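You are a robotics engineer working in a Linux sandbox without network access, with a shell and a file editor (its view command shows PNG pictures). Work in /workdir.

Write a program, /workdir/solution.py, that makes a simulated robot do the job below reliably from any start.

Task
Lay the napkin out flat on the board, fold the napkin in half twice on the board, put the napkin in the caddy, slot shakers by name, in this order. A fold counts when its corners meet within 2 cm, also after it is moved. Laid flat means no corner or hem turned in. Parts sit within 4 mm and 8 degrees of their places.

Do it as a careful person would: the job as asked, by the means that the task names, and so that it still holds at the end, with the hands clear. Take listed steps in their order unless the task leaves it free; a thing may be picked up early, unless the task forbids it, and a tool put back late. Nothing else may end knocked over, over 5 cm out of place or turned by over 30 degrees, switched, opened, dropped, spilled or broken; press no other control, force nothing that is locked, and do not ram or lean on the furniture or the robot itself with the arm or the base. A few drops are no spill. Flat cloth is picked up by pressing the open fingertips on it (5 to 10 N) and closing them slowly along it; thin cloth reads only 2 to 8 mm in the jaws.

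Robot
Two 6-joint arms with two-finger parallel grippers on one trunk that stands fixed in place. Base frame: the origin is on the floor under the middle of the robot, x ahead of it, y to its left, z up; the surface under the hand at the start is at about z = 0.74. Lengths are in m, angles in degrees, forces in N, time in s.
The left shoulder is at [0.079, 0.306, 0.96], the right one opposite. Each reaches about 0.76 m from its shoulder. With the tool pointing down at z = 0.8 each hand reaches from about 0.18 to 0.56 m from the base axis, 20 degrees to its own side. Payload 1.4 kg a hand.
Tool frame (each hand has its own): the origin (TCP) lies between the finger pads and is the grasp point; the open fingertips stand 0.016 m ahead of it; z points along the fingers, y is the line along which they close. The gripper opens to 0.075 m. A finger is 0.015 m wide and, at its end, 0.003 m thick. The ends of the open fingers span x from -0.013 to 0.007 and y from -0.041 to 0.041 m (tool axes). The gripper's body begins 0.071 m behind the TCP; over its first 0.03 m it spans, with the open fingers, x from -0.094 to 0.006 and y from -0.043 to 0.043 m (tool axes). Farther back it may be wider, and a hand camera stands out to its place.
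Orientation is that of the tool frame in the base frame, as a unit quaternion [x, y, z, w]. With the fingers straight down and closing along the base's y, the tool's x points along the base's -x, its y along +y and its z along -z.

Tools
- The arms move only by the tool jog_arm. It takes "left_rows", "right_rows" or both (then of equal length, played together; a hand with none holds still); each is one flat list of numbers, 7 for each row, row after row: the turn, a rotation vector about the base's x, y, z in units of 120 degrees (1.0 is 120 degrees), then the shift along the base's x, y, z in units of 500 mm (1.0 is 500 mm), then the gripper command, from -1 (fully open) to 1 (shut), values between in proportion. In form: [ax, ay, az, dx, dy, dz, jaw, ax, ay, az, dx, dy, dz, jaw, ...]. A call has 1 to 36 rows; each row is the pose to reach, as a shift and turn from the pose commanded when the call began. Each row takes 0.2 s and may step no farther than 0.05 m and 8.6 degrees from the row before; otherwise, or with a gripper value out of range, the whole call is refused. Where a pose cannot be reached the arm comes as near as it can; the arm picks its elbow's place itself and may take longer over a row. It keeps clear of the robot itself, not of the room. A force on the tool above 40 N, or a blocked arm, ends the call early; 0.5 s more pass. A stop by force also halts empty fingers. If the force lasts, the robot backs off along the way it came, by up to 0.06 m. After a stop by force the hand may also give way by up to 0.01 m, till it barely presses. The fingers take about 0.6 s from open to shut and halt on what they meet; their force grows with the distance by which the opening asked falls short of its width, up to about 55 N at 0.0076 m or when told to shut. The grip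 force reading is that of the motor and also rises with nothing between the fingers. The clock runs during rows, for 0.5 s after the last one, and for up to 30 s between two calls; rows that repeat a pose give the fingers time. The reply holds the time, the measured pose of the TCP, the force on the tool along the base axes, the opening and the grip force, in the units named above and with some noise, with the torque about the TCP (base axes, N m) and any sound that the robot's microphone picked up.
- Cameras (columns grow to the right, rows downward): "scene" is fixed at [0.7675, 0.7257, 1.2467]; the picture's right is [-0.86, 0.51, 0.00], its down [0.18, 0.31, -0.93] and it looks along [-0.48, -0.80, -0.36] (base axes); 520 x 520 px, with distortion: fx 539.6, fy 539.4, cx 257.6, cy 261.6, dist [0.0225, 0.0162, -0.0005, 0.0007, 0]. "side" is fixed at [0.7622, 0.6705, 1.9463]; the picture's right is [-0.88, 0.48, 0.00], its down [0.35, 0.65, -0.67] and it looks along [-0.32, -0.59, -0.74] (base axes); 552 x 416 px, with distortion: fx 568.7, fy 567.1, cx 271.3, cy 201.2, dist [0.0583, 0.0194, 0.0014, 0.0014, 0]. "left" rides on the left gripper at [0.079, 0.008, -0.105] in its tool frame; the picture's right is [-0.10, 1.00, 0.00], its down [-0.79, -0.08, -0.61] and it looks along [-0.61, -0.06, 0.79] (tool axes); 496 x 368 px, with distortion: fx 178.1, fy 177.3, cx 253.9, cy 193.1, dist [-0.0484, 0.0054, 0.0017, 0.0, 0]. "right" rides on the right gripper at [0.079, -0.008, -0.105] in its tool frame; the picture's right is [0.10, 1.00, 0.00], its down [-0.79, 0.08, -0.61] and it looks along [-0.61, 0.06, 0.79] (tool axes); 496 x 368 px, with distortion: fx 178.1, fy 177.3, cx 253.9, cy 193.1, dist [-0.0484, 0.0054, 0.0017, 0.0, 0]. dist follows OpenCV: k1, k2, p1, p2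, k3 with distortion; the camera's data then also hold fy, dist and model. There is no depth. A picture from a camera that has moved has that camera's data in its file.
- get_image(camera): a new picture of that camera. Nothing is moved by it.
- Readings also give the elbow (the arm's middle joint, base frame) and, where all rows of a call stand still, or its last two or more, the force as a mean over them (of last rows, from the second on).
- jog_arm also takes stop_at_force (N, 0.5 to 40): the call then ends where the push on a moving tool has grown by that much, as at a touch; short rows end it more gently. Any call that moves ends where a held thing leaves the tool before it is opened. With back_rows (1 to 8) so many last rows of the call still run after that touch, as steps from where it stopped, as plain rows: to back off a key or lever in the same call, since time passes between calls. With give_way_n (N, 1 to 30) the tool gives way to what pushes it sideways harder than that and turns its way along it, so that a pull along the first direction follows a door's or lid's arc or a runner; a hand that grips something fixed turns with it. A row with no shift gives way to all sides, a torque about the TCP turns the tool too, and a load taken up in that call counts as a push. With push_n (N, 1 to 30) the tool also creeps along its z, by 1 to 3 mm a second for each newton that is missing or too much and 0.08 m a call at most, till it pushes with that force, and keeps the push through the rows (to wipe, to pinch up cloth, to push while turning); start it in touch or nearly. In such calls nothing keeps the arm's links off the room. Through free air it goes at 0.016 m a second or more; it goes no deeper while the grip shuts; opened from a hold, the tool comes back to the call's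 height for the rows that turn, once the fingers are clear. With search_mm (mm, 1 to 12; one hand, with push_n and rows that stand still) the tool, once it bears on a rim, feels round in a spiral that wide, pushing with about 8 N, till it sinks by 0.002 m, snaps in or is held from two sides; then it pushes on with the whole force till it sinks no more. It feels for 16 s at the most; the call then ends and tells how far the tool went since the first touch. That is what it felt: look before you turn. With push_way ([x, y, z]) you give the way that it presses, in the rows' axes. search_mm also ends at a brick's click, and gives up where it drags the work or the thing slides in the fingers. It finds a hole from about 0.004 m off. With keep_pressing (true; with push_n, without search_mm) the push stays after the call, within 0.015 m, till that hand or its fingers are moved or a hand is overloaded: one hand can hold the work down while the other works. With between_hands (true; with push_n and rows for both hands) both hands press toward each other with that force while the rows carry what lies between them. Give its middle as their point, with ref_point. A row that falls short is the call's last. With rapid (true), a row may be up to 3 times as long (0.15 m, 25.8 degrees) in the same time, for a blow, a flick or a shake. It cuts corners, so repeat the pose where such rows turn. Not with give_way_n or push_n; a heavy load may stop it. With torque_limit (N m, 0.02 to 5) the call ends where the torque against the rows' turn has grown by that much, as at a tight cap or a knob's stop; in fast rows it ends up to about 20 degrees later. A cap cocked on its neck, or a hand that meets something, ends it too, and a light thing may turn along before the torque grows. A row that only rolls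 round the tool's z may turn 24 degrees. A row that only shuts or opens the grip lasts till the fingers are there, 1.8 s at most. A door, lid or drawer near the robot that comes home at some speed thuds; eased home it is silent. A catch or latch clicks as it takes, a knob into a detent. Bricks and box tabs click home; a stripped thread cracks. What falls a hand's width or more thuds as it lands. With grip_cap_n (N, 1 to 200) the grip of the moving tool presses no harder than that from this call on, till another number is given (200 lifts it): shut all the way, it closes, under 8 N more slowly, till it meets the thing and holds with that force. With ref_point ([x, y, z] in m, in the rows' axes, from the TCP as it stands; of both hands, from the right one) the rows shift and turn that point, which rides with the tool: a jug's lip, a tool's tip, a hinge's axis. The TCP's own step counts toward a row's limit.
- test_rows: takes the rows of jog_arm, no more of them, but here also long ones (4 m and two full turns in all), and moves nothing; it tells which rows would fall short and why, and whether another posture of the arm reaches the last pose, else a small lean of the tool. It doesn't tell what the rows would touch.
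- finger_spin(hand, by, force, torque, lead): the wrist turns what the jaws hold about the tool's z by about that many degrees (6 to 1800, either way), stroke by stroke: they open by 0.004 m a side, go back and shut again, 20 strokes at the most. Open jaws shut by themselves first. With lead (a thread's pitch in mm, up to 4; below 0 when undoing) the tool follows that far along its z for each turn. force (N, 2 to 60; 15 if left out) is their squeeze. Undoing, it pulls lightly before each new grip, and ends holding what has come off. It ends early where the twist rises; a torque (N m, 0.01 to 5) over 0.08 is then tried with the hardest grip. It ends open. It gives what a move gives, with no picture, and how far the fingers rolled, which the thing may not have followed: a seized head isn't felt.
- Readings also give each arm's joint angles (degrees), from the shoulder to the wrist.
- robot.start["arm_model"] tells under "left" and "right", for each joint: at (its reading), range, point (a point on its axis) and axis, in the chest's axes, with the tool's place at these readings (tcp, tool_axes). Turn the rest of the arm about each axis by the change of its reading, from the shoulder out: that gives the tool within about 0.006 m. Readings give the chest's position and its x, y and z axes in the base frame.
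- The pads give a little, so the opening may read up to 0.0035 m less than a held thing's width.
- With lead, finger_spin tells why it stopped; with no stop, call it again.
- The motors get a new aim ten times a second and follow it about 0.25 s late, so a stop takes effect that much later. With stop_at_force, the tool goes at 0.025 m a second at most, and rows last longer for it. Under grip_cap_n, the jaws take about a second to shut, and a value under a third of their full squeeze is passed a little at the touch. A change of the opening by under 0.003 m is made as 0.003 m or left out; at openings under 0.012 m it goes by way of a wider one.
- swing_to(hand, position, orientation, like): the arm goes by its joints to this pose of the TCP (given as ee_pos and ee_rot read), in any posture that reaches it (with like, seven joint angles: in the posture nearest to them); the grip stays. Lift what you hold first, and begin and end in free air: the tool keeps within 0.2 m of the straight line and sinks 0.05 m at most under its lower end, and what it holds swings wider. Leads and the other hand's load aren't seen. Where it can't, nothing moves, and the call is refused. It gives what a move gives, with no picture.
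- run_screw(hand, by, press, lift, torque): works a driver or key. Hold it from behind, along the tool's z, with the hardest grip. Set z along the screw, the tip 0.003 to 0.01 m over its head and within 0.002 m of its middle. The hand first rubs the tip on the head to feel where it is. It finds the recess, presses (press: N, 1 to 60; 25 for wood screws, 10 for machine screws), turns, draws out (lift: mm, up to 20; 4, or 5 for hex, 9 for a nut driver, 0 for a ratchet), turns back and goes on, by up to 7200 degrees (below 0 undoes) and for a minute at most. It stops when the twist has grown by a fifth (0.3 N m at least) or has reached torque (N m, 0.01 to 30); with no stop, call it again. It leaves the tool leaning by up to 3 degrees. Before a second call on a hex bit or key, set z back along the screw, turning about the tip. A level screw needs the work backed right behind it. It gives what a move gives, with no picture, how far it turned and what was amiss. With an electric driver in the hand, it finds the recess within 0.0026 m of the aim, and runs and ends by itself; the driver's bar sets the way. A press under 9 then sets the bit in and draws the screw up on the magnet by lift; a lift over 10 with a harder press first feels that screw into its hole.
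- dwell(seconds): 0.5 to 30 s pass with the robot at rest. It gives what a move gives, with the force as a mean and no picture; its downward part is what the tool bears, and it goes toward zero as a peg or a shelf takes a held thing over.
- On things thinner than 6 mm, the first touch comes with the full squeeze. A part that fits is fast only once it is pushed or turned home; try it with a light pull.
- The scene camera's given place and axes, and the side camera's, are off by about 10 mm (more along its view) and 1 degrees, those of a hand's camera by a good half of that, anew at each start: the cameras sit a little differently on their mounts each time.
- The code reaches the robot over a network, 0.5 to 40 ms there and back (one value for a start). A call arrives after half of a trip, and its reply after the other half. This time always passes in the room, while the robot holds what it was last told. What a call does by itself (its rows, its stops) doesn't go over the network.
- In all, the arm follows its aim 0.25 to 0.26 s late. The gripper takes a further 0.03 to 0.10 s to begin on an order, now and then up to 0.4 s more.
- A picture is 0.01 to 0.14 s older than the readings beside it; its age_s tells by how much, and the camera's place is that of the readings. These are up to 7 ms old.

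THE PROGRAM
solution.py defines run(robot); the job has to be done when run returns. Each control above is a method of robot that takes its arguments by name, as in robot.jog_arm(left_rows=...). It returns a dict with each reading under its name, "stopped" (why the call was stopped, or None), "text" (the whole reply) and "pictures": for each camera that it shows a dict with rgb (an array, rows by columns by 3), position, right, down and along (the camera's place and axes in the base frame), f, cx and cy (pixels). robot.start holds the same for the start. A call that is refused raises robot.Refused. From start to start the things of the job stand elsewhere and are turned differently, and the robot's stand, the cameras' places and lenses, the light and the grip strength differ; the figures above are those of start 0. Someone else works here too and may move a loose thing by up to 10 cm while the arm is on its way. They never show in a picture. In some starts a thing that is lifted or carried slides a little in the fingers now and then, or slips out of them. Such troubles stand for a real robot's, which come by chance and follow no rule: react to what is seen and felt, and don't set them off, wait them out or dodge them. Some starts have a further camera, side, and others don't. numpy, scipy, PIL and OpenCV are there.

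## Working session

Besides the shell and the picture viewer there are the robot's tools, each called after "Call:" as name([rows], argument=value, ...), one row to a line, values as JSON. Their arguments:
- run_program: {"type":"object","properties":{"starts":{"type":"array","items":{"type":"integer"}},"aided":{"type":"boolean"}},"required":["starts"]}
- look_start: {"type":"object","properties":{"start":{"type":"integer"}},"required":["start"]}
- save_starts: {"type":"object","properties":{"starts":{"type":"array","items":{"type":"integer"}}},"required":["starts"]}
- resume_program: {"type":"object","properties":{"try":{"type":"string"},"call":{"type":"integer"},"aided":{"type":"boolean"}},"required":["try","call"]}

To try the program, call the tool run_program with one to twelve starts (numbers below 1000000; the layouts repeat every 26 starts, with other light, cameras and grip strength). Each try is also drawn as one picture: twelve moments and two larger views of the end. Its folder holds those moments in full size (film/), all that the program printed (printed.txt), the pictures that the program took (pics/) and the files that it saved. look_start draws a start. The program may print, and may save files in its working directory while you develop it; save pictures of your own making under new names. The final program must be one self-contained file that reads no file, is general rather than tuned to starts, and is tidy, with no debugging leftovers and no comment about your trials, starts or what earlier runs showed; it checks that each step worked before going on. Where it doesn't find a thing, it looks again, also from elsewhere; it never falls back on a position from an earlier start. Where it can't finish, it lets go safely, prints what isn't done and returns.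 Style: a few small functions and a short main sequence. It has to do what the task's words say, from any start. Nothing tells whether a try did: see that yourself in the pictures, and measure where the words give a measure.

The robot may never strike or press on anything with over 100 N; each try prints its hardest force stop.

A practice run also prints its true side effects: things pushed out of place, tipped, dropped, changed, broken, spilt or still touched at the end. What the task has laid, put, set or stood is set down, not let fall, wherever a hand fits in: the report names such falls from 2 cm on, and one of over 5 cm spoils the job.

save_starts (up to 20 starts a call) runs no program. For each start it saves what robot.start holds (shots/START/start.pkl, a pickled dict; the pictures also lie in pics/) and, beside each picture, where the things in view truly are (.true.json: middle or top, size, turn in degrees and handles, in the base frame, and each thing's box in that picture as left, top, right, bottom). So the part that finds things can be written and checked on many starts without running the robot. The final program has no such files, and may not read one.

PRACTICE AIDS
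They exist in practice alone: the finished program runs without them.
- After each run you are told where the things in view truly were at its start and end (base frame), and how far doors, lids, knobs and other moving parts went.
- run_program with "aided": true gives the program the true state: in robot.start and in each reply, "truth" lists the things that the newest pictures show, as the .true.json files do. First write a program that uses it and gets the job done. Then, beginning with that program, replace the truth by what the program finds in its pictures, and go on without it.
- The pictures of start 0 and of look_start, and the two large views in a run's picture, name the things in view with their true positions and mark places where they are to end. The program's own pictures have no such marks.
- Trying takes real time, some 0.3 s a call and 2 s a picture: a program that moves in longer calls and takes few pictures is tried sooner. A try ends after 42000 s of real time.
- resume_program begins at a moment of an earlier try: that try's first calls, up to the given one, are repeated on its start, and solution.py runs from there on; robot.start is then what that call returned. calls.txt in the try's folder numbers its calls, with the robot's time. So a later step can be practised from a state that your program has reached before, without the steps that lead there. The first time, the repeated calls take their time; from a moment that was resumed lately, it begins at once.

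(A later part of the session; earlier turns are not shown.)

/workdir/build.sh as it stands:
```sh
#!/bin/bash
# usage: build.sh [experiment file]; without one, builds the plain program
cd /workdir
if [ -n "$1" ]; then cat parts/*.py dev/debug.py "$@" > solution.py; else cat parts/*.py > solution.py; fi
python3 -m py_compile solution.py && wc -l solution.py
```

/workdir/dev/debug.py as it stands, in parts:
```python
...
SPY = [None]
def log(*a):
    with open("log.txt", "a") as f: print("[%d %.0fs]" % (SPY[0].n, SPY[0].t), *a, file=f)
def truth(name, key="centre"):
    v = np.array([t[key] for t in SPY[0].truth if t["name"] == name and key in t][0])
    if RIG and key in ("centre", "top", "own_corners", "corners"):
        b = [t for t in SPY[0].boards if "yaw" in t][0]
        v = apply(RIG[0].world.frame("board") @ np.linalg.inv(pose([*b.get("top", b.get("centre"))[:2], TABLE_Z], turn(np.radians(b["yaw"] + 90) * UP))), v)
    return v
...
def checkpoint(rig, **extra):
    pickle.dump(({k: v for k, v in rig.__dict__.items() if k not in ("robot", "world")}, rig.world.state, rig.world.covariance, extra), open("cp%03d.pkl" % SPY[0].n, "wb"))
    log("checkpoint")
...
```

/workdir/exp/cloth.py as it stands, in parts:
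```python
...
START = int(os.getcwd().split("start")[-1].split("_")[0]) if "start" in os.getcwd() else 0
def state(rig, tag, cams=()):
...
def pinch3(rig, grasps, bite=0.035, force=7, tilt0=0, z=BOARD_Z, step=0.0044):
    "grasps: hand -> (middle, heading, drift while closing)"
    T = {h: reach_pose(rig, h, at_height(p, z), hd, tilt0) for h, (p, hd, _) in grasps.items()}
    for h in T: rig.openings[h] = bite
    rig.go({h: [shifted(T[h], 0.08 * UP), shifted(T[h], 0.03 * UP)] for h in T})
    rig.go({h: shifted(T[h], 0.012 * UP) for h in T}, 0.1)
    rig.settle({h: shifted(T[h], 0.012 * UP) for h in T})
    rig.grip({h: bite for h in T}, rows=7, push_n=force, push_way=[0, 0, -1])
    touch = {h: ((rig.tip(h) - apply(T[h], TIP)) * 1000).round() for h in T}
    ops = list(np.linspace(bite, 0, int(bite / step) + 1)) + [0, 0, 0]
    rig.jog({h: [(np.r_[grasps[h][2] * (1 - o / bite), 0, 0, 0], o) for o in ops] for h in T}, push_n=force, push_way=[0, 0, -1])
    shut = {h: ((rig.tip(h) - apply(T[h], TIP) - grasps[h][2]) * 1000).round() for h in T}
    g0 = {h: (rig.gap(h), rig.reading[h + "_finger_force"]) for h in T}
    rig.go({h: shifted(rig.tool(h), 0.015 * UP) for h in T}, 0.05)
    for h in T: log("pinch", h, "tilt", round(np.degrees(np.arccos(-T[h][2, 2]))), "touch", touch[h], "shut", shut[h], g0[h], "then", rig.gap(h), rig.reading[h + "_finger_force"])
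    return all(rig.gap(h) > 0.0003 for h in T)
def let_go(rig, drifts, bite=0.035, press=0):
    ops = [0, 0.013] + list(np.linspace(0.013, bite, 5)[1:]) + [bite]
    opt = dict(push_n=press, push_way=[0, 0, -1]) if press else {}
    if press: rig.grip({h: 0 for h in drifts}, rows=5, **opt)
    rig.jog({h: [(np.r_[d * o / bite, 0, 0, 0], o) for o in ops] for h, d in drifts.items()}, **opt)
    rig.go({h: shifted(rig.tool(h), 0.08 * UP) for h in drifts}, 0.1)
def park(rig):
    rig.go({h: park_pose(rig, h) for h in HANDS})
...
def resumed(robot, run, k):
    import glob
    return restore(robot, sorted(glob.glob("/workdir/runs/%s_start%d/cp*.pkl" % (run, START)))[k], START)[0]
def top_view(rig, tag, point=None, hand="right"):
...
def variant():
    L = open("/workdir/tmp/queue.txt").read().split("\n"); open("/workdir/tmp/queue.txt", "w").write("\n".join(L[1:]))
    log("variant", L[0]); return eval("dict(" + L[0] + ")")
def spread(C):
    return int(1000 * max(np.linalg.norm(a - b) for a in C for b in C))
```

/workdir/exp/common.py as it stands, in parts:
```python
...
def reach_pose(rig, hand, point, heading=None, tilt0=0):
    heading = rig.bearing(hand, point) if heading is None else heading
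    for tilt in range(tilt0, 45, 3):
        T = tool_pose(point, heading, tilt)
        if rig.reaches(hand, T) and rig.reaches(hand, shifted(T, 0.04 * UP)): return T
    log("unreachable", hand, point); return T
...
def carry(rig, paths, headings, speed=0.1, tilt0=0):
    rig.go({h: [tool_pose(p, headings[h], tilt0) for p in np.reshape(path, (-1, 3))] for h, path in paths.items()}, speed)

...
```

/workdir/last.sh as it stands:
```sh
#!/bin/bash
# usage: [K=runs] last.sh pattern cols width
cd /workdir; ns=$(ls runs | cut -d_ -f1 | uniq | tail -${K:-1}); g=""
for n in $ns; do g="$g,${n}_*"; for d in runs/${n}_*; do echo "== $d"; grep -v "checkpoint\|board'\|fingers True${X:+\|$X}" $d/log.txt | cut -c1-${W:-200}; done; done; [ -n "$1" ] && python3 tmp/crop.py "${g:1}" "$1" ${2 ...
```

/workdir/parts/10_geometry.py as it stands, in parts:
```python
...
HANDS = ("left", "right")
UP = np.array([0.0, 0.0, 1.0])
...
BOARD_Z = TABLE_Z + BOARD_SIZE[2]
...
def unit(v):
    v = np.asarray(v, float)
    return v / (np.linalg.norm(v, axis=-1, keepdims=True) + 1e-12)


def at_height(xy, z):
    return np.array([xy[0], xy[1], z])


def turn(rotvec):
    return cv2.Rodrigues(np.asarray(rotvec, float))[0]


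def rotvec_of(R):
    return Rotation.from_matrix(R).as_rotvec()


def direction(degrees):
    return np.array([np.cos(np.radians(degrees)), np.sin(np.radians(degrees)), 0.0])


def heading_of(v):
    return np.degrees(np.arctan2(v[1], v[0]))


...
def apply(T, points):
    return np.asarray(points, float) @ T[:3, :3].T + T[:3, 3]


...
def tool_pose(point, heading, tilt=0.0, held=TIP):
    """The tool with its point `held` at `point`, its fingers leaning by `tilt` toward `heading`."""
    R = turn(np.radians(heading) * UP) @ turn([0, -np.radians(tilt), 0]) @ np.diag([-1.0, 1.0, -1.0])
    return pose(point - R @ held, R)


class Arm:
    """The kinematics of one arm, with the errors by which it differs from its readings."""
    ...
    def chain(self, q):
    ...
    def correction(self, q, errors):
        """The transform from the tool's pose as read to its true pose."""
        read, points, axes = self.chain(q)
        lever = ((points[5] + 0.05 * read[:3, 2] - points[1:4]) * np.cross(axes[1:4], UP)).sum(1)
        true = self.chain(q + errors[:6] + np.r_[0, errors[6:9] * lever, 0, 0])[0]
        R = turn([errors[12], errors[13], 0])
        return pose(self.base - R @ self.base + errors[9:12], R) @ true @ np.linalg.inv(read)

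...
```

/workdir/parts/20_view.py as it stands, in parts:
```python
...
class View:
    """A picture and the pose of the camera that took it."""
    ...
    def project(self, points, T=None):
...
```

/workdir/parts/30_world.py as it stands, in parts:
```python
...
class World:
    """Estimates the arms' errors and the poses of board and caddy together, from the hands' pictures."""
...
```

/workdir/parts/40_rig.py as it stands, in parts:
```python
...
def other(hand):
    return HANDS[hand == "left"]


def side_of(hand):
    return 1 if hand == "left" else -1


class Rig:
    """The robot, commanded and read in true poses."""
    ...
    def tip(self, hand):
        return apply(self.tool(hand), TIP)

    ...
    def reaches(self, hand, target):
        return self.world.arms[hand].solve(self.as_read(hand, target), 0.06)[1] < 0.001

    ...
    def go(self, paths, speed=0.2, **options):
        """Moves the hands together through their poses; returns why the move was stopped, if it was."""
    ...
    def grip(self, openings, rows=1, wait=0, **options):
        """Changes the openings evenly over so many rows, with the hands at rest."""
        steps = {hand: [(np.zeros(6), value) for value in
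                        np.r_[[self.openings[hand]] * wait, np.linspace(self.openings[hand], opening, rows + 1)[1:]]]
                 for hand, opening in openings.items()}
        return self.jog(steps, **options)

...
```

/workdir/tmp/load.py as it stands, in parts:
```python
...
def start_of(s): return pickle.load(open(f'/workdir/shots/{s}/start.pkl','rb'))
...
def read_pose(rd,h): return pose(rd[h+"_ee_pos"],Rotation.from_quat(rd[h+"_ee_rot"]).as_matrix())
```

View /workdir/tmp/m.png

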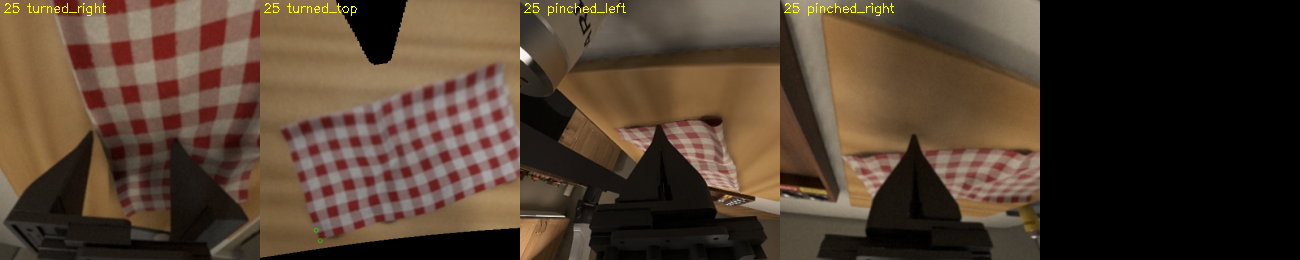

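```bash
cd /workdir; for n in 019 020 021; do grep -h "variant\|@hang\|@fold2\|@pinched" runs/${n}_start25/log.txt | cut -c1-110; done
cat > exp/e9.py <<'E'
def experiment(robot):
    rig = resumed(robot, "015", 0); V = variant()
    C = truth_now(rig); B = truth("board", "top")
    M = C.mean(0) + V["f"] * 0.16 * X; h = "right"
    ok = pinch3(rig, {h: (M, V.get("hd", 0), 0 * X)}, V.get("b", .075), V.get("n", 4), step=V.get("step", .0044), tilt0=V.get("t", 0)); state(rig, "pinched", ("right",))
    if not ok: return
    H = {h: 0}; a = at_height(rig.tip(h), BOARD_Z)
    carry(rig, {h: [a + 0.2 * UP]}, H); state(rig, "hang", ("right",))
    path = lambda L: {h: [at_height([a[0], B[1]], BOARD_Z + z) - y * Y for y, z in L]}
    carry(rig, path(((-0.18, 0.195), (-0.06, 0.145), (0.02, 0.09), (0.10, 0.03), (0.15, 0.012))), H)
    let_go(rig, {h: 0 * X}, 0.06)
    top_view(rig, "fold2", truth("napkin")); C = state(rig, "fold2"); log("SPREAD", spread(C)); park(rig); checkpoint(rig)
def truth_now(rig):
    SPY[0].get_image(camera="scene"); return truth("napkin", "own_corners")
E
./build.sh exp/common.py exp/cloth.py exp/e9.py; printf 'f=.45\nf=.12\nf=.3,step=.002\nf=.45,n=10\n' > tmp/queue.txt
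```

```text
[0 0s] variant f=.45,b=.075
[10 156s] @pinched [[-99, -126, 1], [-96, 130, 1], [-105, 128, 2], [-100, -119, 2]] sides [256, 9, 247, 7] dia
[13 159s] @hang [[-52, -13, 21], [-38, 17, 25], [-69, 11, 37], [-57, -35, 45]] sides [33, 34, 48, 33] diag [33
[21 176s] @fold2 [[-87, 29, 1], [-79, 34, 3], [-112, 4, 1], [-55, -23, 1]] sides [10, 45, 63, 60] diag [35, 62
[0 0s] variant f=.45,b=.06,n=11
[10 151s] @pinched [[-96, -143, 1], [-94, 143, 2], [-113, 127, 1], [-97, -134, 2]] sides [286, 25, 261, 9] dia
[13 153s] @hang [[6, -80, 1], [-32, 72, 4], [-84, -15, 31], [-50, -26, 27]] sides [157, 105, 36, 82] diag [115
[21 165s] @fold2 [[46, 80, 1], [14, 118, 5], [-106, 18, 2], [-69, 16, 0]] sides [50, 156, 37, 132] diag [164, 
[0 0s] variant f=.3,b=.075,n=7
[10 155s] @pinched [[-105, -123, 1], [-106, 124, 1], [-120, 114, 1], [-107, -111, 1]] sides [247, 17, 225, 12]
[13 158s] @hang [[-94, -10, 40], [-82, 11, 44], [-127, 4, 73], [-103, -15, 67]] sides [25, 54, 31, 29] diag [4
[21 174s] @fold2 [[-118, -73, 1], [-114, -62, 1], [-139, -82, 1], [-76, -156, 53]] sides [12, 32, 110, 106] di
750 solution.py
```

Call:
resume_program(try="runs/015_start25", call=78, aided=true)

```text
start 25: the program ran to its end; ended at 168 s after 17 calls; force stops 0; side effects: none; picture: runs/026_start25/film.png
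truly, at the start (base frame, m): napkin middle [0.479, -0.06, 0.775], its own corners [[0.634, -0.089, 0.776], [0.557, 0.084, 0.763], [0.371, -0.084, 0.763], [0.416, -0.204, 0.763]], 44% lying open; board top [0.462, -0.062, 0.762], turned -91.0 degrees; caddy top [0.403, -0.42, 0.746], turned -90.0 degrees; cheese shaker middle [0.543, 0.182, 0.788], turned -176.0 degrees; chili shaker middle [0.274, 0.321, 0.778], turned 86.0 degrees; basil shaker middle [0.51, 0.323, 0.788], turned -107.0 degrees; garlic shaker middle [0.382, 0.192, 0.788], turned 72.0 degrees; fennel shaker middle [0.469, 0.234, 0.788], turned 12.0 degrees; board middle [0.462, -0.062, 0.751], turned -91.0 degrees; shaker stand middle [0.467, 0.263, 0.753], turned -93.0 degrees; caddy middle [0.439, -0.42, 0.755], turned -90.0 degrees
truly, at the end (base frame, m): napkin middle [0.444, -0.153, 0.771], its own corners [[0.383, -0.057, 0.763], [0.389, -0.055, 0.765], [0.35, -0.088, 0.763], [0.391, -0.134, 0.767]], 26% lying open; board top [0.462, -0.062, 0.762], turned -91.0 degrees; caddy top [0.403, -0.42, 0.746], turned -90.0 degrees; cheese shaker middle [0.543, 0.182, 0.788], turned -176.0 degrees; chili shaker middle [0.274, 0.321, 0.778], turned 86.0 degrees; basil shaker middle [0.51, 0.323, 0.788], turned -107.0 degrees; garlic shaker middle [0.382, 0.192, 0.788], turned 72.0 degrees; fennel shaker middle [0.469, 0.234, 0.788], turned 12.0 degrees; caddy middle [0.439, -0.42, 0.755], turned -90.0 degrees; shaker stand middle [0.467, 0.263, 0.753], turned -93.0 degrees
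```

Call:
resume_program(try="runs/015_start25", call=78, aided=true)

```text
start 25: the program ran to its end; ended at 174 s after 16 calls; force stops 0; side effects: none; picture: runs/027_start25/film.png
truly, at the start (base frame, m): napkin middle [0.479, -0.06, 0.775], its own corners [[0.634, -0.089, 0.776], [0.557, 0.084, 0.763], [0.371, -0.084, 0.763], [0.416, -0.204, 0.763]], 44% lying open; board top [0.462, -0.062, 0.762], turned -91.0 degrees; caddy top [0.403, -0.42, 0.746], turned -90.0 degrees; cheese shaker middle [0.543, 0.182, 0.788], turned -176.0 degrees; chili shaker middle [0.274, 0.321, 0.778], turned 86.0 degrees; basil shaker middle [0.51, 0.323, 0.788], turned -107.0 degrees; garlic shaker middle [0.382, 0.192, 0.788], turned 72.0 degrees; fennel shaker middle [0.469, 0.234, 0.788], turned 12.0 degrees; board middle [0.462, -0.062, 0.751], turned -91.0 degrees; shaker stand middle [0.467, 0.263, 0.753], turned -93.0 degrees; caddy middle [0.439, -0.42, 0.755], turned -90.0 degrees
truly, at the end (base frame, m): napkin middle [0.417, -0.154, 0.771], its own corners [[0.304, -0.116, 0.767], [0.343, -0.086, 0.763], [0.337, -0.087, 0.763], [0.351, -0.114, 0.763]], 27% lying open; board top [0.462, -0.062, 0.762], turned -91.0 degrees; caddy top [0.403, -0.42, 0.746], turned -90.0 degrees; cheese shaker middle [0.543, 0.182, 0.788], turned -176.0 degrees; chili shaker middle [0.274, 0.321, 0.778], turned 86.0 degrees; basil shaker middle [0.51, 0.323, 0.788], turned -107.0 degrees; garlic shaker middle [0.382, 0.192, 0.788], turned 72.0 degrees; fennel shaker middle [0.469, 0.234, 0.788], turned 12.0 degrees; caddy middle [0.439, -0.42, 0.755], turned -90.0 degrees; shaker stand middle [0.467, 0.263, 0.753], turned -93.0 degrees
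```

Call:
resume_program(try="runs/015_start25", call=78, aided=true)

```text
start 25: the program ran to its end; ended at 143 s after 7 calls; force stops 0; side effects: napkin is still touched; picture: runs/028_start25/film.png
truly, at the start (base frame, m): napkin middle [0.479, -0.06, 0.775], its own corners [[0.634, -0.089, 0.776], [0.557, 0.084, 0.763], [0.371, -0.084, 0.763], [0.416, -0.204, 0.763]], 44% lying open; board top [0.462, -0.062, 0.762], turned -91.0 degrees; caddy top [0.403, -0.42, 0.746], turned -90.0 degrees; cheese shaker middle [0.543, 0.182, 0.788], turned -176.0 degrees; chili shaker middle [0.274, 0.321, 0.778], turned 86.0 degrees; basil shaker middle [0.51, 0.323, 0.788], turned -107.0 degrees; garlic shaker middle [0.382, 0.192, 0.788], turned 72.0 degrees; fennel shaker middle [0.469, 0.234, 0.788], turned 12.0 degrees; board middle [0.462, -0.062, 0.751], turned -91.0 degrees; shaker stand middle [0.467, 0.263, 0.753], turned -93.0 degrees; caddy middle [0.439, -0.42, 0.755], turned -90.0 degrees
truly, at the end (base frame, m): napkin middle [0.436, -0.058, 0.764], its own corners [[0.365, -0.222, 0.763], [0.367, 0.097, 0.763], [0.359, 0.099, 0.764], [0.364, -0.216, 0.763]], 52% lying open; board top [0.462, -0.062, 0.762], turned -91.0 degrees; cheese shaker middle [0.543, 0.182, 0.788], turned -176.0 degrees; chili shaker middle [0.274, 0.321, 0.778], turned 86.0 degrees; basil shaker middle [0.51, 0.323, 0.788], turned -107.0 degrees; garlic shaker middle [0.382, 0.192, 0.788], turned 72.0 degrees; fennel shaker middle [0.469, 0.234, 0.788], turned 12.0 degrees; board middle [0.462, -0.062, 0.751], turned -91.0 degrees; shaker stand middle [0.467, 0.263, 0.753], turned -93.0 degrees; caddy middle [0.439, -0.42, 0.755],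 turned -90.0 degrees
```

Call:
resume_program(try="runs/015_start25", call=78, aided=true)

```text
start 25: the program ran to its end; ended at 168 s after 17 calls; force stops 0; side effects: none; picture: runs/029_start25/film.png
truly, at the start (base frame, m): napkin middle [0.479, -0.06, 0.775], its own corners [[0.634, -0.089, 0.776], [0.557, 0.084, 0.763], [0.371, -0.084, 0.763], [0.416, -0.204, 0.763]], 44% lying open; board top [0.462, -0.062, 0.762], turned -91.0 degrees; caddy top [0.403, -0.42, 0.746], turned -90.0 degrees; cheese shaker middle [0.543, 0.182, 0.788], turned -176.0 degrees; chili shaker middle [0.274, 0.321, 0.778], turned 86.0 degrees; basil shaker middle [0.51, 0.323, 0.788], turned -107.0 degrees; garlic shaker middle [0.382, 0.192, 0.788], turned 72.0 degrees; fennel shaker middle [0.469, 0.234, 0.788], turned 12.0 degrees; board middle [0.462, -0.062, 0.751], turned -91.0 degrees; shaker stand middle [0.467, 0.263, 0.753], turned -93.0 degrees; caddy middle [0.439, -0.42, 0.755], turned -90.0 degrees
truly, at the end (base frame, m): napkin middle [0.445, -0.151, 0.771], its own corners [[0.381, -0.058, 0.763], [0.389, -0.055, 0.764], [0.352, -0.084, 0.763], [0.388, -0.136, 0.765]], 26% lying open; board top [0.462, -0.062, 0.762], turned -91.0 degrees; caddy top [0.403, -0.42, 0.746], turned -90.0 degrees; cheese shaker middle [0.543, 0.182, 0.788], turned -176.0 degrees; chili shaker middle [0.274, 0.321, 0.778], turned 86.0 degrees; basil shaker middle [0.51, 0.323, 0.788], turned -107.0 degrees; garlic shaker middle [0.382, 0.192, 0.788], turned 72.0 degrees; fennel shaker middle [0.469, 0.234, 0.788], turned 12.0 degrees; caddy middle [0.439, -0.42, 0.755], turned -90.0 degrees; shaker stand middle [0.467, 0.263, 0.753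], turned -93.0 degrees
```

```bash
cd /workdir; K=4 W=110 ./last.sh 's*' 6 230
```

```text
== runs/026_start25
[0 0s] variant f=.45
[7 152s] pinch right tilt 0 touch [1. 1. 6.] shut [2. 2. 6.] (0.0086, 34.8) then 0.0085 34.2
[8 152s] @pinched [[-97, -129, 1], [-97, 130, 1], [-106, 128, 2], [-99, -121, 2]] sides [259, 9, 249, 8] diag 
[10 154s] @hang [[-52, -9, 18], [-42, 24, 22], [-74, 11, 38], [-59, -29, 44]] sides [35, 38, 43, 34] diag [36,
[16 165s] @fold2 [[-79, 5, 1], [-73, 7, 3], [-112, -25, 1], [-71, -72, 5]] sides [7, 51, 62, 78] diag [45, 79]
[16 165s] SPREAD 79
== runs/027_start25
[0 0s] variant f=.12
[6 158s] pinch right tilt 0 touch [ 0. -1.  7.] shut [1. 1. 6.] (0.0037, 13.4) then 0.0037 13.4
[7 158s] @pinched [[-141, -100, 1], [-121, 122, 1], [-131, 119, 2], [-133, -99, 2]] sides [223, 10, 218, 8] di
[9 160s] @hang [[-149, -6, 78], [-108, 1, 58], [-105, 0, 56], [-104, -19, 75]] sides [46, 4, 27, 47] diag [50,
[15 172s] @fold2 [[-158, -53, 5], [-119, -23, 1], [-125, -24, 1], [-111, -51, 1]] sides [49, 6, 30, 47] diag [
[15 172s] SPREAD 49
== runs/028_start25
[0 0s] variant f=.3,step=.002
[6 143s] Traceback (most recent call last):
  File "solution.py", line 587, in run
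    try: experiment(SPY[0])
         ~~~~~~~~~~^^^^^^^^
  File "solution.py", line 741, in experiment
    ok = pinch3(rig, {h: (M, V.get("hd", 0), 0 * X)}, V.get("b", .075), V.get("n", 4), step=V.get("step", .004
  File "solution.py", line 698, in pinch3
    rig.jog({h: [(np.r_[grasps[h][2] * (1 - o / bite), 0, 0, 0], o) for o in ops] for h in T}, push_n=force, p
    ~~~~~~~^^^^^^^^^^^^^^^^^^^^^^^^^^^^^^^^^^^^^^^^^^^^^^^^^^^^^^^^^^^^^^^^^^^^^^^^^^^^^^^^^^^^^^^^^^^^^^^^^^^
  File "solution.py", line 478, in jog
    self.reading = self.robot.jog_arm(**rows, **options)
                   ~~~~~~~~~~~~~~~~~~^^^^^^^^^^^^^^^^^^^
  File "solution.py", line 545, in call
    r = getattr(s.r, name)(**kw); s.n += 1; s.t = r.get("t", s.t)
    return self._answer()
           ~~~~~~~~~~~~^^
Refused: rows must be a list of 7 to 252 entries

== runs/029_start25
[0 0s] variant f=.45,n=10
[7 151s] pinch right tilt 0 touch [1. 0. 6.] shut [2. 2. 6.] (0.0086, 36.0) then 0.0086 35.2
[8 151s] @pinched [[-101, -123, 1], [-96, 129, 1], [-105, 128, 2], [-102, -116, 2]] sides [252, 9, 244, 7] dia
[10 154s] @hang [[-51, -11, 4], [-41, 23, 8], [-71, 11, 22], [-57, -23, 28]] sides [36, 35, 37, 27] diag [35, 
[16 165s] @fold2 [[-81, 4, 1], [-73, 7, 2], [-110, -22, 1], [-74, -74, 3]] sides [9, 47, 63, 78] diag [39, 81]
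[16 165s] SPREAD 81
```

View /workdir/tmp/m.png

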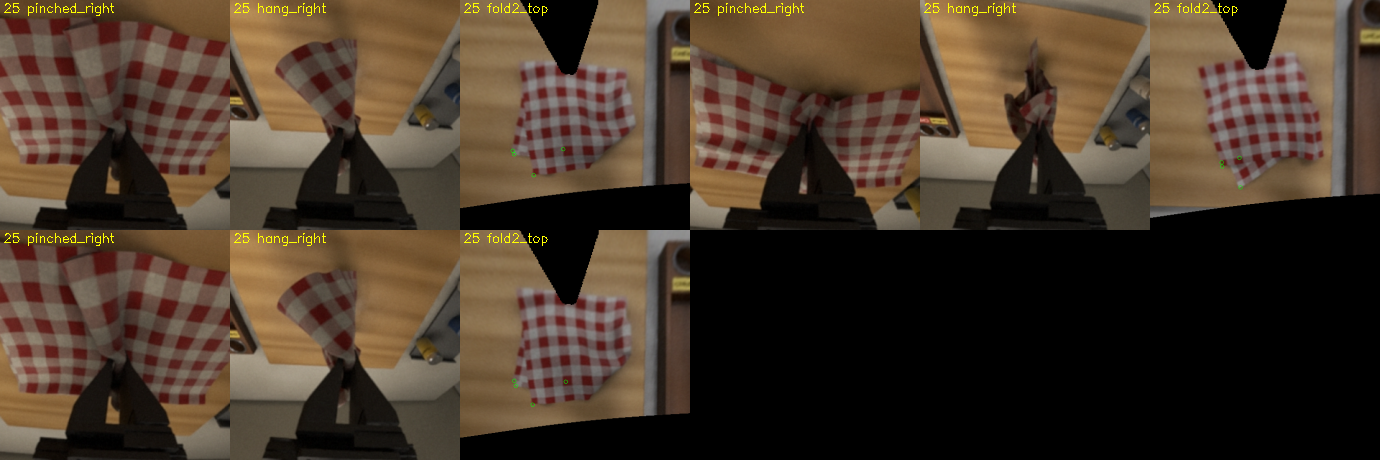

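```bash
cd /workdir; cat > exp/e10.py <<'E'
def experiment(robot):
    rig = resumed(robot, "015", 0); V = variant()
    C = truth_now(rig); B = truth("board", "top"); E = C.mean(0); t = V.get("t", 33)
    if V["mode"] == 2:
        d, o = V["d"], V["o"]; b = d + o; H = {"right": 85, "left": -90}
        ok = pinch3(rig, {"left": (E + (d - o) / 2 * X, H["left"], b / 2 * X), "right": (E + (0.157 - (d - o) / 2) * X, H["right"], -b / 2 * X)}, b, 7, tilt0=t); state(rig, "pinched", ("left", "right"))
        if not ok: return
        a = {h: at_height(rig.tip(h), BOARD_Z) for h in HANDS}; log(a)
        carry(rig, {h: [a[h] + 0.19 * UP] for h in HANDS}, H, tilt0=t); state(rig, "hang", ("scene", "right"))
        path = lambda L: {h: [at_height([a[h][0], B[1]], BOARD_Z + z) - y * Y for y, z in L] for h in HANDS}
        carry(rig, path(((-0.13, 0.18), (-0.09, 0.14), (-0.02, 0.09))), H, tilt0=t); state(rig, "mid", ("scene",))
        carry(rig, path(((0.05, 0.03), (0.09, 0.012))), H, tilt0=t)
        let_go(rig, {"left": -b / 2 * X, "right": b / 2 * X}, b)
    else:
        h = "right"; MR = (C[0] + C[3]) / 2 + 0.157 * X; b = 0.036
        ok = pinch3(rig, {h: (MR - 0.022 * X + 0.014 * Y, 90, 0 * X)}, b)
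        if not ok: return
        a = at_height(rig.tip(h), BOARD_Z + 0.008); G = E + 0.078 * X; K = at_height(G + 0.05 * unit((G - a) * [1, 1, 0]), a[2]); K[0] += 0.04
        angles = np.linspace(0, -V.get("a", 90), 10)
        rig.go({h: [tool_pose(K + turn(np.radians(an) * UP) @ (a - K), 90 + an) for an in angles]}, 0.06); state(rig, "swung", ("scene",))
        let_go(rig, {h: 0 * X}, b); top_view(rig, "swung"); C = state(rig, "swung"); park(rig); checkpoint(rig); return
    top_view(rig, "fold2", truth("napkin")); C = state(rig, "fold2", ("scene",)); log("SPREAD", spread(C)); park(rig); checkpoint(rig)
def truth_now(rig):
    SPY[0].get_image(camera="scene"); return truth("napkin", "own_corners")
E
./build.sh exp/common.py exp/cloth.py exp/e10.py; printf 'mode=2,d=.028,o=.01\nmode=1\n' > tmp/queue.txt
```

```text
760 solution.py
```

Call:
resume_program(try="runs/015_start25", call=78, aided=true)

```text
start 25: the program ran to its end; ended at 167 s after 23 calls; force stops 0; side effects: none; picture: runs/030_start25/film.png
truly, at the start (base frame, m): napkin middle [0.479, -0.06, 0.775], its own corners [[0.634, -0.089, 0.776], [0.557, 0.084, 0.763], [0.371, -0.084, 0.763], [0.416, -0.204, 0.763]], 44% lying open; board top [0.462, -0.062, 0.762], turned -91.0 degrees; caddy top [0.403, -0.42, 0.746], turned -90.0 degrees; cheese shaker middle [0.543, 0.182, 0.788], turned -176.0 degrees; chili shaker middle [0.274, 0.321, 0.778], turned 86.0 degrees; basil shaker middle [0.51, 0.323, 0.788], turned -107.0 degrees; garlic shaker middle [0.382, 0.192, 0.788], turned 72.0 degrees; fennel shaker middle [0.469, 0.234, 0.788], turned 12.0 degrees; board middle [0.462, -0.062, 0.751], turned -91.0 degrees; shaker stand middle [0.467, 0.263,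 0.753], turned -93.0 degrees; caddy middle [0.439, -0.42, 0.755], turned -90.0 degrees
truly, at the end (base frame, m): napkin middle [0.501, -0.086, 0.769], its own corners [[0.546, -0.07, 0.763], [0.603, 0.027, 0.766], [0.374, -0.004, 0.763], [0.403, -0.06, 0.763]], 38% lying open; board top [0.462, -0.062, 0.762], turned -91.0 degrees; caddy top [0.403, -0.42, 0.746], turned -90.0 degrees; cheese shaker middle [0.543, 0.182, 0.788], turned -176.0 degrees; chili shaker middle [0.274, 0.321, 0.778], turned 86.0 degrees; basil shaker middle [0.51, 0.323, 0.788], turned -107.0 degrees; garlic shaker middle [0.382, 0.192, 0.788], turned 72.0 degrees; fennel shaker middle [0.469, 0.234, 0.788], turned 12.0 degrees; caddy middle [0.439, -0.42, 0.755], turned -90.0 degrees; shaker stand middle [0.467, 0.263, 0.753], turned -93.0 degrees
```

Call:
resume_program(try="runs/015_start25", call=78, aided=true)

```text
start 25: the program ran to its end; ended at 165 s after 14 calls; force stops 0; side effects: none; picture: runs/031_start25/film.png
truly, at the start (base frame, m): napkin middle [0.479, -0.06, 0.775], its own corners [[0.634, -0.089, 0.776], [0.557, 0.084, 0.763], [0.371, -0.084, 0.763], [0.416, -0.204, 0.763]], 44% lying open; board top [0.462, -0.062, 0.762], turned -91.0 degrees; caddy top [0.403, -0.42, 0.746], turned -90.0 degrees; cheese shaker middle [0.543, 0.182, 0.788], turned -176.0 degrees; chili shaker middle [0.274, 0.321, 0.778], turned 86.0 degrees; basil shaker middle [0.51, 0.323, 0.788], turned -107.0 degrees; garlic shaker middle [0.382, 0.192, 0.788], turned 72.0 degrees; fennel shaker middle [0.469, 0.234, 0.788], turned 12.0 degrees; board middle [0.462, -0.062, 0.751], turned -91.0 degrees; shaker stand middle [0.467, 0.263, 0.753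], turned -93.0 degrees; caddy middle [0.439, -0.42, 0.755], turned -90.0 degrees
truly, at the end (base frame, m): napkin middle [0.363, 0.008, 0.767], its own corners [[0.223, -0.039, 0.731], [0.451, 0.139, 0.763], [0.447, 0.146, 0.764], [0.219, -0.031, 0.743]], 43% lying open; board top [0.462, -0.062, 0.762], turned -91.0 degrees; caddy top [0.403, -0.42, 0.746], turned -90.0 degrees; cheese shaker middle [0.543, 0.182, 0.788], turned -176.0 degrees; chili shaker middle [0.274, 0.321, 0.778], turned 86.0 degrees; basil shaker middle [0.51, 0.323, 0.788], turned -107.0 degrees; garlic shaker middle [0.382, 0.192, 0.788], turned 72.0 degrees; fennel shaker middle [0.469, 0.234, 0.788], turned 12.0 degrees; caddy middle [0.439, -0.42, 0.755], turned -90.0 degrees; shaker stand middle [0.467, 0.263, 0.753], turned -93.0 degrees
```

```bash
cd /workdir; K=2 W=150 ./last.sh 's*' 5 250
```

```text
== runs/030_start25
[0 0s] variant mode=2,d=.028,o=.01
[9 149s] pinch left tilt 33 touch [ 5. -8.  7.] shut [ 10. -17.   7.] (0.0019, 15.5) then 0.0019 15.7
[9 149s] pinch right tilt 33 touch [ 3.  3. 11.] shut [16. 10. 11.] (0.0019, 18.1) then 0.0019 18.1
[11 149s] @pinched [[-70, -161, 1], [-110, 126, 1], [-118, 126, 2], [-73, -152, 2]] sides [290, 8, 282, 10] diag [291, 280] open 0.46 top 20
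[11 149s] {'left': array([ 0.419, -0.079,  0.762]), 'right': array([ 0.526, -0.053,  0.762])}
[14 152s] @hang [[26, -99, 1], [9, 84, 4], [-110, 7, 60], [-91, -23, 51]] sides [184, 152, 37, 148] diag [182, 154] open 0.22 top 180
[16 155s] @mid [[81, 41, 1], [46, 134, 4], [-91, 116, 1], [-72, 39, 1]] sides [99, 138, 79, 153] diag [188, 152] open 0.27 top 99
[22 164s] @fold2 [[84, -8, 1], [141, 89, 4], [-88, 58, 1], [-59, 2, 1]] sides [113, 231, 63, 143] diag [184, 218] open 0.38 top 35
[22 164s] SPREAD 231
== runs/031_start25
[0 0s] variant mode=1
[6 151s] pinch right tilt 0 touch [-1. -1.  7.] shut [ 5. -2.  7.] (0.0019, 21.7) then 0.0019 21.3
[8 157s] @swung [[-243, 8, -13], [-21, 198, 1], [-25, 205, 2], [-242, 21, 2]] sides [293, 8, 285, 20] diag [295, 284] open 0.41 top 42
[13 162s] @swung [[-239, 23, -31], [-11, 201, 1], [-15, 208, 2], [-243, 31, -19]] sides [291, 8, 289, 15] diag [292, 288] open 0.43 top 37
```

View /workdir/tmp/m.png

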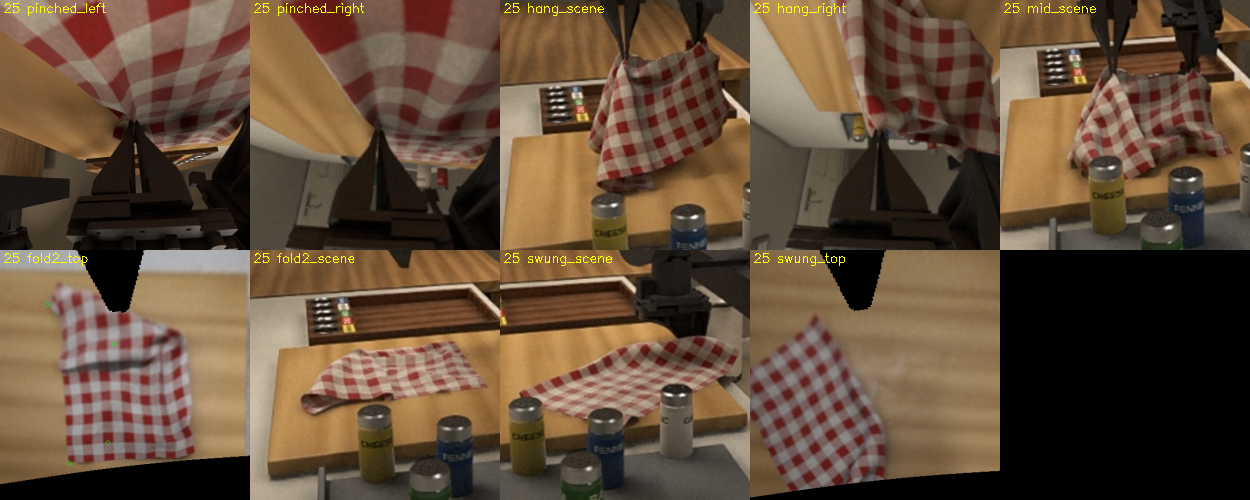

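```bash
cd /workdir; python3 - <<'E'
import re
s=open('exp/cloth.py').read()
s=s.replace('''    T = {h: reach_pose(rig, h, at_height(p, z), hd, tilt0) for h, (p, hd, _) in grasps.items()}
    for h in T: rig.openings[h] = bite
''','''    T = {h: reach_pose(rig, h, at_height(p, z), hd, tilt0) for h, (p, hd, _) in grasps.items()}
    bites = bite if isinstance(bite, dict) else {h: bite for h in T}; bite = max(bites.values())
    for h in T: rig.openings[h] = bites[h]
''').replace('rig.grip({h: bite for h in T}, rows=7','rig.grip(bites, rows=7').replace('0, 0, 0], o) for o in ops] for h in T}, push_n=force','0, 0, 0], min(o, bites[h])) for o in ops] for h in T}, push_n=force')
s+='''
def truth_now(rig):
    SPY[0].get_image(camera="scene"); return truth("napkin", "own_corners")
'''
open('exp/cloth.py','w').write(s)
E
cat > exp/e11.py <<'E'
def fold2(rig, V):
    C = truth_now(rig); B = truth("board", "top"); t = V.get("t", 24)
    u = unit((C[0] + C[1] - C[2] - C[3]) * [1, 1, 0]); v = np.cross(UP, u); E = C.mean(0); a = heading_of(v)
    H = {"right": a, "left": a - 180}
    ok = pinch3(rig, {"left": (E - V.get("i", 0.018) * v, H["left"], 0 * X), "right": (E - 0.135 * v, H["right"], 0 * X)}, {"left": 0.075, "right": V.get("b", 0.075)}, V.get("n", 5), tilt0=t); state(rig, "pinched", ("left", "right"))
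    if not ok: return
    a = {h: at_height(rig.tip(h), BOARD_Z) for h in HANDS}; w = np.linalg.norm(a["left"] - a["right"]) / 2; y = (a["left"] + a["right"])[1] / 2
    log(w); w = V.get("w", w)
    H = {h: -side_of(h) * 90 for h in HANDS}
    path = lambda L: {h: [np.array([B[0] + x, y + side_of(h) * w, BOARD_Z + z]) for x, z in L] for h in HANDS}
    carry(rig, path(((0, 0.18),)), H, tilt0=t); state(rig, "hang", ("scene",))
    carry(rig, path(((0.07, 0.175), (0.04, 0.135), (-0.03, 0.085))), H, tilt0=t); state(rig, "mid", ("scene",))
    carry(rig, path(((-0.10, 0.03), (-0.14, 0.012))), H, tilt0=t)
    let_go(rig, {h: 0 * X for h in HANDS}, 0.06)
    top_view(rig, "fold2", truth("napkin")); C = state(rig, "fold2", ("scene",)); log("SPREAD", spread(C)); park(rig); checkpoint(rig)
def experiment(robot):
    V = variant()
    if "run" in V: return fold2(resumed(robot, V["run"], 0), V)
    rig = resumed(robot, "011", 1)
    C = state(rig, "flat2"); B = truth("board", "top"); b = 0.036
    H = {"right": 10, "left": -15}
    ok = pinch3(rig, {"right": ((C[0] + C[1]) / 2 - 0.026 * X, H["right"], 0 * X), "left": ((C[2] + C[3]) / 2 + 0.016 * X, H["left"], 0 * X)}, b)
    if not ok: return
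    a = {h: at_height(rig.tip(h), BOARD_Z) for h in HANDS}; w = np.linalg.norm(a["left"] - a["right"]) / 2
    path = lambda L: {h: [at_height(B, BOARD_Z + z) - y * Y - side_of(h) * w * X - 0.015 * X for y, z in L] for h in HANDS}
    carry(rig, path(((0, 0.17),)), H); state(rig, "hang", ("scene",))
    carry(rig, path(((-0.11, 0.17), (-0.09, 0.14), (-0.01, 0.085), (0.06, 0.025), (0.09, 0.008))), H); state(rig, "down", ("scene",))
    let_go(rig, {h: 0 * X for h in HANDS}, 0.04)
    top_view(rig, "fold1"); C = state(rig, "fold1"); park(rig); checkpoint(rig)
    fold2(rig, V)
E
./build.sh exp/common.py exp/cloth.py exp/e11.py; printf 'b=.075\n' > tmp/queue.txt
```

```text
770 solution.py
```

Call:
resume_program(try="runs/011_start25", call=55, aided=true)

```text
start 25: the program ran to its end; ended at 158 s after 30 calls; force stops 0; side effects: folding board is still touched; napkin is still touched; picture: runs/032_start25/film.png
truly, at the start (base frame, m): napkin middle [0.479, -0.06, 0.775], its own corners [[0.634, -0.089, 0.776], [0.557, 0.084, 0.763], [0.371, -0.084, 0.763], [0.416, -0.204, 0.763]], 44% lying open; board top [0.462, -0.062, 0.762], turned -91.0 degrees; caddy top [0.403, -0.42, 0.746], turned -90.0 degrees; cheese shaker middle [0.543, 0.182, 0.788], turned -176.0 degrees; chili shaker middle [0.274, 0.321, 0.778], turned 86.0 degrees; basil shaker middle [0.51, 0.323, 0.788], turned -107.0 degrees; garlic shaker middle [0.382, 0.192, 0.788], turned 72.0 degrees; fennel shaker middle [0.469, 0.234, 0.788], turned 12.0 degrees; board middle [0.462, -0.062, 0.751], turned -91.0 degrees; shaker stand middle [0.467, 0.263, 0.753], turned -93.0 degrees; caddy middle [0.439, -0.42, 0.755], turned -90.0 degrees
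truly, at the end (base frame, m): napkin middle [0.442, 0.009, 0.769], its own corners [[0.588, 0.033, 0.763], [0.544, 0.036, 0.763], [0.31, 0.058, 0.763], [0.323, 0.043, 0.762]], 26% lying open; board top [0.462, -0.062, 0.762], turned -91.0 degrees; caddy top [0.403, -0.42, 0.746], turned -90.0 degrees; cheese shaker middle [0.543, 0.182, 0.788], turned -176.0 degrees; chili shaker middle [0.274, 0.321, 0.778], turned 86.0 degrees; basil shaker middle [0.51, 0.323, 0.788], turned -107.0 degrees; garlic shaker middle [0.382, 0.192, 0.788], turned 72.0 degrees; fennel shaker middle [0.469, 0.234, 0.788], turned 12.0 degrees; board middle [0.462, -0.062, 0.751], turned -91.0 degrees; shaker stand middle [0.467, 0.263, 0.753], turned -93.0 degrees; caddy middle [0.439, -0.42, 0.755], turned -90.0 degrees
```

```bash
cd /workdir; K=1 W=150 ./last.sh 's*' 5 250
```

```text
== runs/032_start25
[0 0s] variant b=.075
[1 0s] @flat2 [[127, -176, 11], [150, 140, 1], [-163, 154, 1], [-172, -144, 1]] sides [317, 314, 298, 302] diag [440, 430] open 0.96 top 12
[2 108s] right hand out of reach, approached as far as the arm can row 15 (row 15: the arm would meet the other arm; short by 0.017 m and 1.0 degrees)
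[9 122s] pinch right tilt 24 touch [ 5.  2. 11.] shut [10.  3. 11.] (0.0021, 8.5) then 0.0019 9.0
[9 122s] pinch left tilt 0 touch [ 2. -1.  4.] shut [ 3. -3.  3.] (0.0019, 20.8) then 0.0019 20.8
[10 125s] left hand out of reach, approached as far as the arm can row 8 (row 8: the arm would meet the other arm; short by 0.003 m and 0.0 degrees)
[11 125s] @hang [[148, -51, 2], [121, 87, 1], [-188, 51, 1], [-164, -48, 1]] sides [141, 311, 102, 313] diag [352, 316] open 0.37 top 140
[12 127s] right hand out of reach, approached as far as the arm can row 6 (row 6: the arm would meet the other arm; short by 0.011 m and 1.0 degrees)
[13 127s] @down [[155, 65, 35], [125, 88, 9], [-181, 99, 25], [-155, 99, 21]] sides [45, 307, 26, 312] diag [337, 280] open 0.12 top 178
[18 134s] @fold1 [[148, 81, 1], [105, 87, 1], [-178, 116, 1], [-162, 102, 0]] sides [43, 284, 21, 311] diag [328, 267] open 0.3 top 33
[28 158s] pinch left tilt 24 touch [ 2. -2.  6.] shut [ 8. -7.  6.] (0.005, 13.4) then 0.005 13.7
[28 158s] pinch right tilt 24 touch [1. 0. 8.] shut [2. 2. 8.] (0.0, 39.7) then 0.0 39.4
[30 158s] @pinched [[127, 94, 1], [83, 97, 1], [-151, 121, 1], [-138, 106, 0]] sides [44, 235, 20, 265] diag [279, 221] open 0.26 top 31
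```

View /workdir/tmp/m.png

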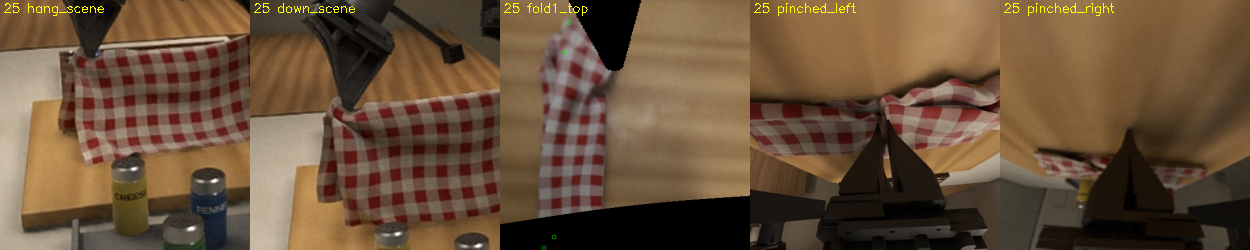

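```bash
cd /workdir; cat > tmp/t20.py <<'E'
exec(open('tmp/load.py').read())
import sys
def shots(run):
    calls=pickle.load(open(run+'/calls.pkl','rb')); last=None; out=[]
    for i,(n,kw,r) in enumerate(calls):
        if 'left_ee_pos' in r: last=r
        if n=='get_image' and kw['camera']=='scene':
            f=glob.glob(f'{run}/s{i+1:03d}_*scene.png')
            if f: out.append((f[0],last))
    return out
cam=start_of(25)['pictures']['scene']; ims=[]
for run,k in (('runs/022_start25',0),('runs/032_start25',1),('runs/030_start25',0)):
    f,rd=shots(run)[k]; im=cv2.imread(f); v=View(cam)
    d,state,cov,_=pickle.load(open(sorted(glob.glob('runs/015_start25/cp*'))[0],'rb')); w=World(start_of(25)); w.state=state
    S=2; im=cv2.resize(cv2.convertScaleAbs(im,alpha=1.6),None,fx=S,fy=S,interpolation=cv2.INTER_CUBIC)
    for h in HANDS:
        q=np.radians(rd[h+'_joint angles'])[Arm.JOINTS]; T=w.correction(h,q)@read_pose(rd,h)
        for x in np.arange(-0.1,0.26,0.05):
            for z in np.arange(-0.25,0.01,0.05):
                u=v.project(apply(T,[x,0,z]))*S
                cv2.circle(im,tuple(int(a) for a in u),2,(0,255,0) if abs(x)>1e-6 and abs(z)>1e-6 else (0,0,255),-1)
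    ims.append(im[:600,300:900])
cv2.imwrite('tmp/m.png',np.hstack(ims))
a=Arm(start_of(25)['arm_model']['left'],start_of(25)['chest position']); T,p,ax=a.chain(a.home); print(apply(np.linalg.inv(T),p))
E
python3 tmp/t20.py
```

```text
[[ 0.2   -0.166  0.05 ]
 [ 0.184 -0.155  0.009]
 [ 0.166 -0.139 -0.254]
 [-0.043  0.001 -0.24 ]
 [-0.077  0.022 -0.166]
 [-0.044  0.    -0.131]]
```

View /workdir/tmp/m.png

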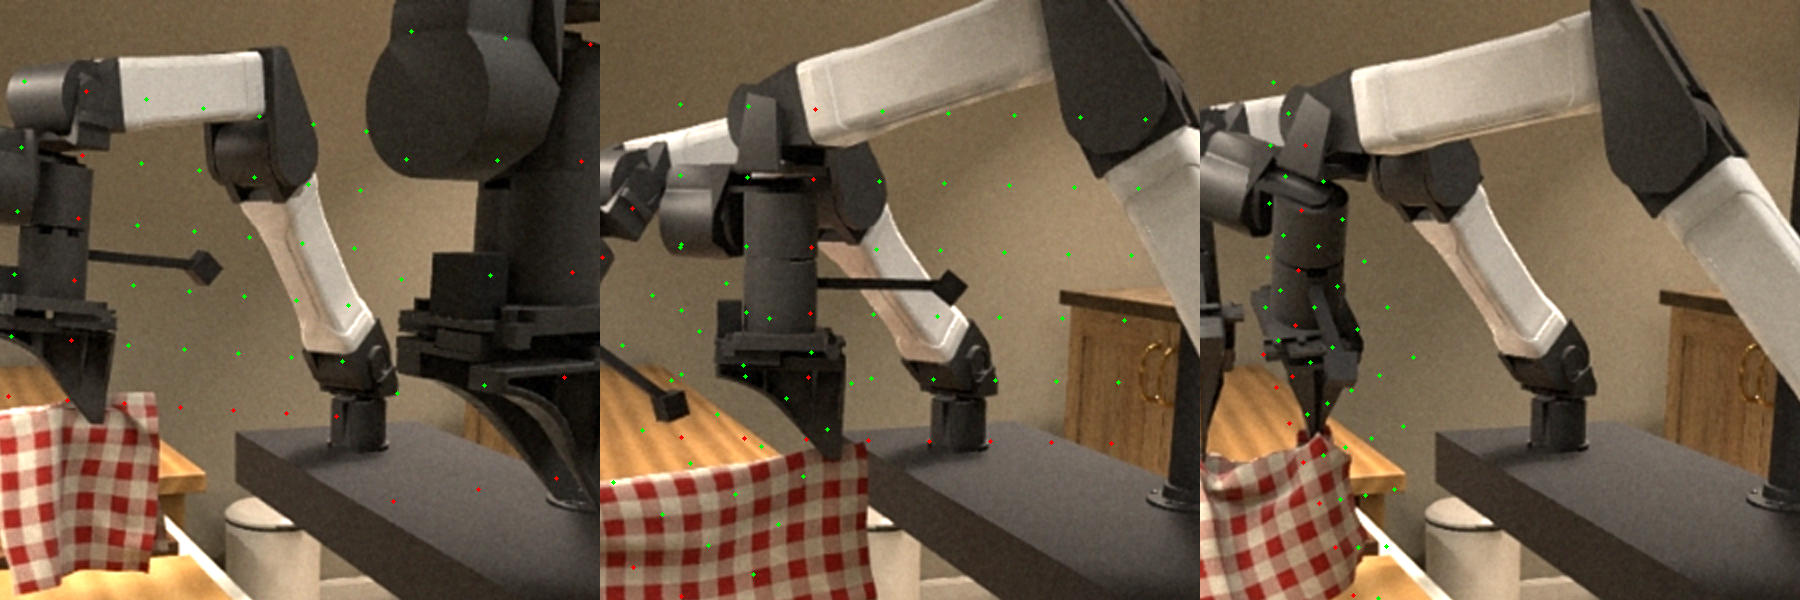

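```bash
cd /workdir; cat > exp/e12.py <<'E'
import re
def experiment(robot):
    rig = Rig(robot); rng = np.random.default_rng(START); out = []
    rig.openings = {h: 0.075 * (START % 2) for h in HANDS}
    rig.go({h: tool_pose(np.array([0.33, side_of(h) * 0.25, 0.93]), 0, 10) for h in HANDS})
    def rows(P): return {h + "_rows": [float(v) for T in Ts for v in np.r_[np.degrees(rotvec_of(T[:3, :3] @ rig.read_pose(h)[:3, :3].T)) / 120, (T - rig.read_pose(h))[:3, 3] / 0.5, 1 - 2 * (START % 2)]] for h, Ts in P.items()}
    while len(out) < 110:
        c = np.array([rng.uniform(0.3, 0.52), rng.uniform(-0.25, 0.25), rng.uniform(0.78, 0.95)])
        if rng.random() < 0.55:
            far = HANDS[int(c[1] < 0)]; d = rng.uniform(0.2, 0.3)
            P = {far: c + d / 2 * X, other(far): c - d / 2 * X}; H = {far: rng.uniform(-10, 30) * -side_of(far), other(far): rng.uniform(0, 60) * side_of(far)}
        else:
            a = rng.uniform(-25, 25); P = {h: c + side_of(h) * 0.02 * direction(90 + a) for h in HANDS}; H = {h: a - side_of(h) * rng.uniform(40, 95) for h in HANDS}
        t = {h: rng.uniform(0, 40) for h in HANDS}
        Ts = {h: [tool_pose(P[h] + side_of(h) * s * Y, H[h], t[h]) for s in np.linspace(0.11, -0.03, 29)] for h in HANDS}
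        if not all(rig.reaches(h, Ts[h][k]) for h in HANDS for k in (0, 14, 28)): continue
        txt = robot.r.test_rows(**rows(Ts))["text"]
        m = [int(k) for k in re.findall(r"row (\d+): the arm would meet", txt)]
        out.append((Ts, min(m) if m else None, txt))
    pickle.dump(out, open("probe.pkl", "wb")); log([o[1] for o in out]); log(out[0][2]); log(out[1][2])
E
./build.sh exp/common.py exp/cloth.py exp/e12.py
```

```text
760 solution.py
```

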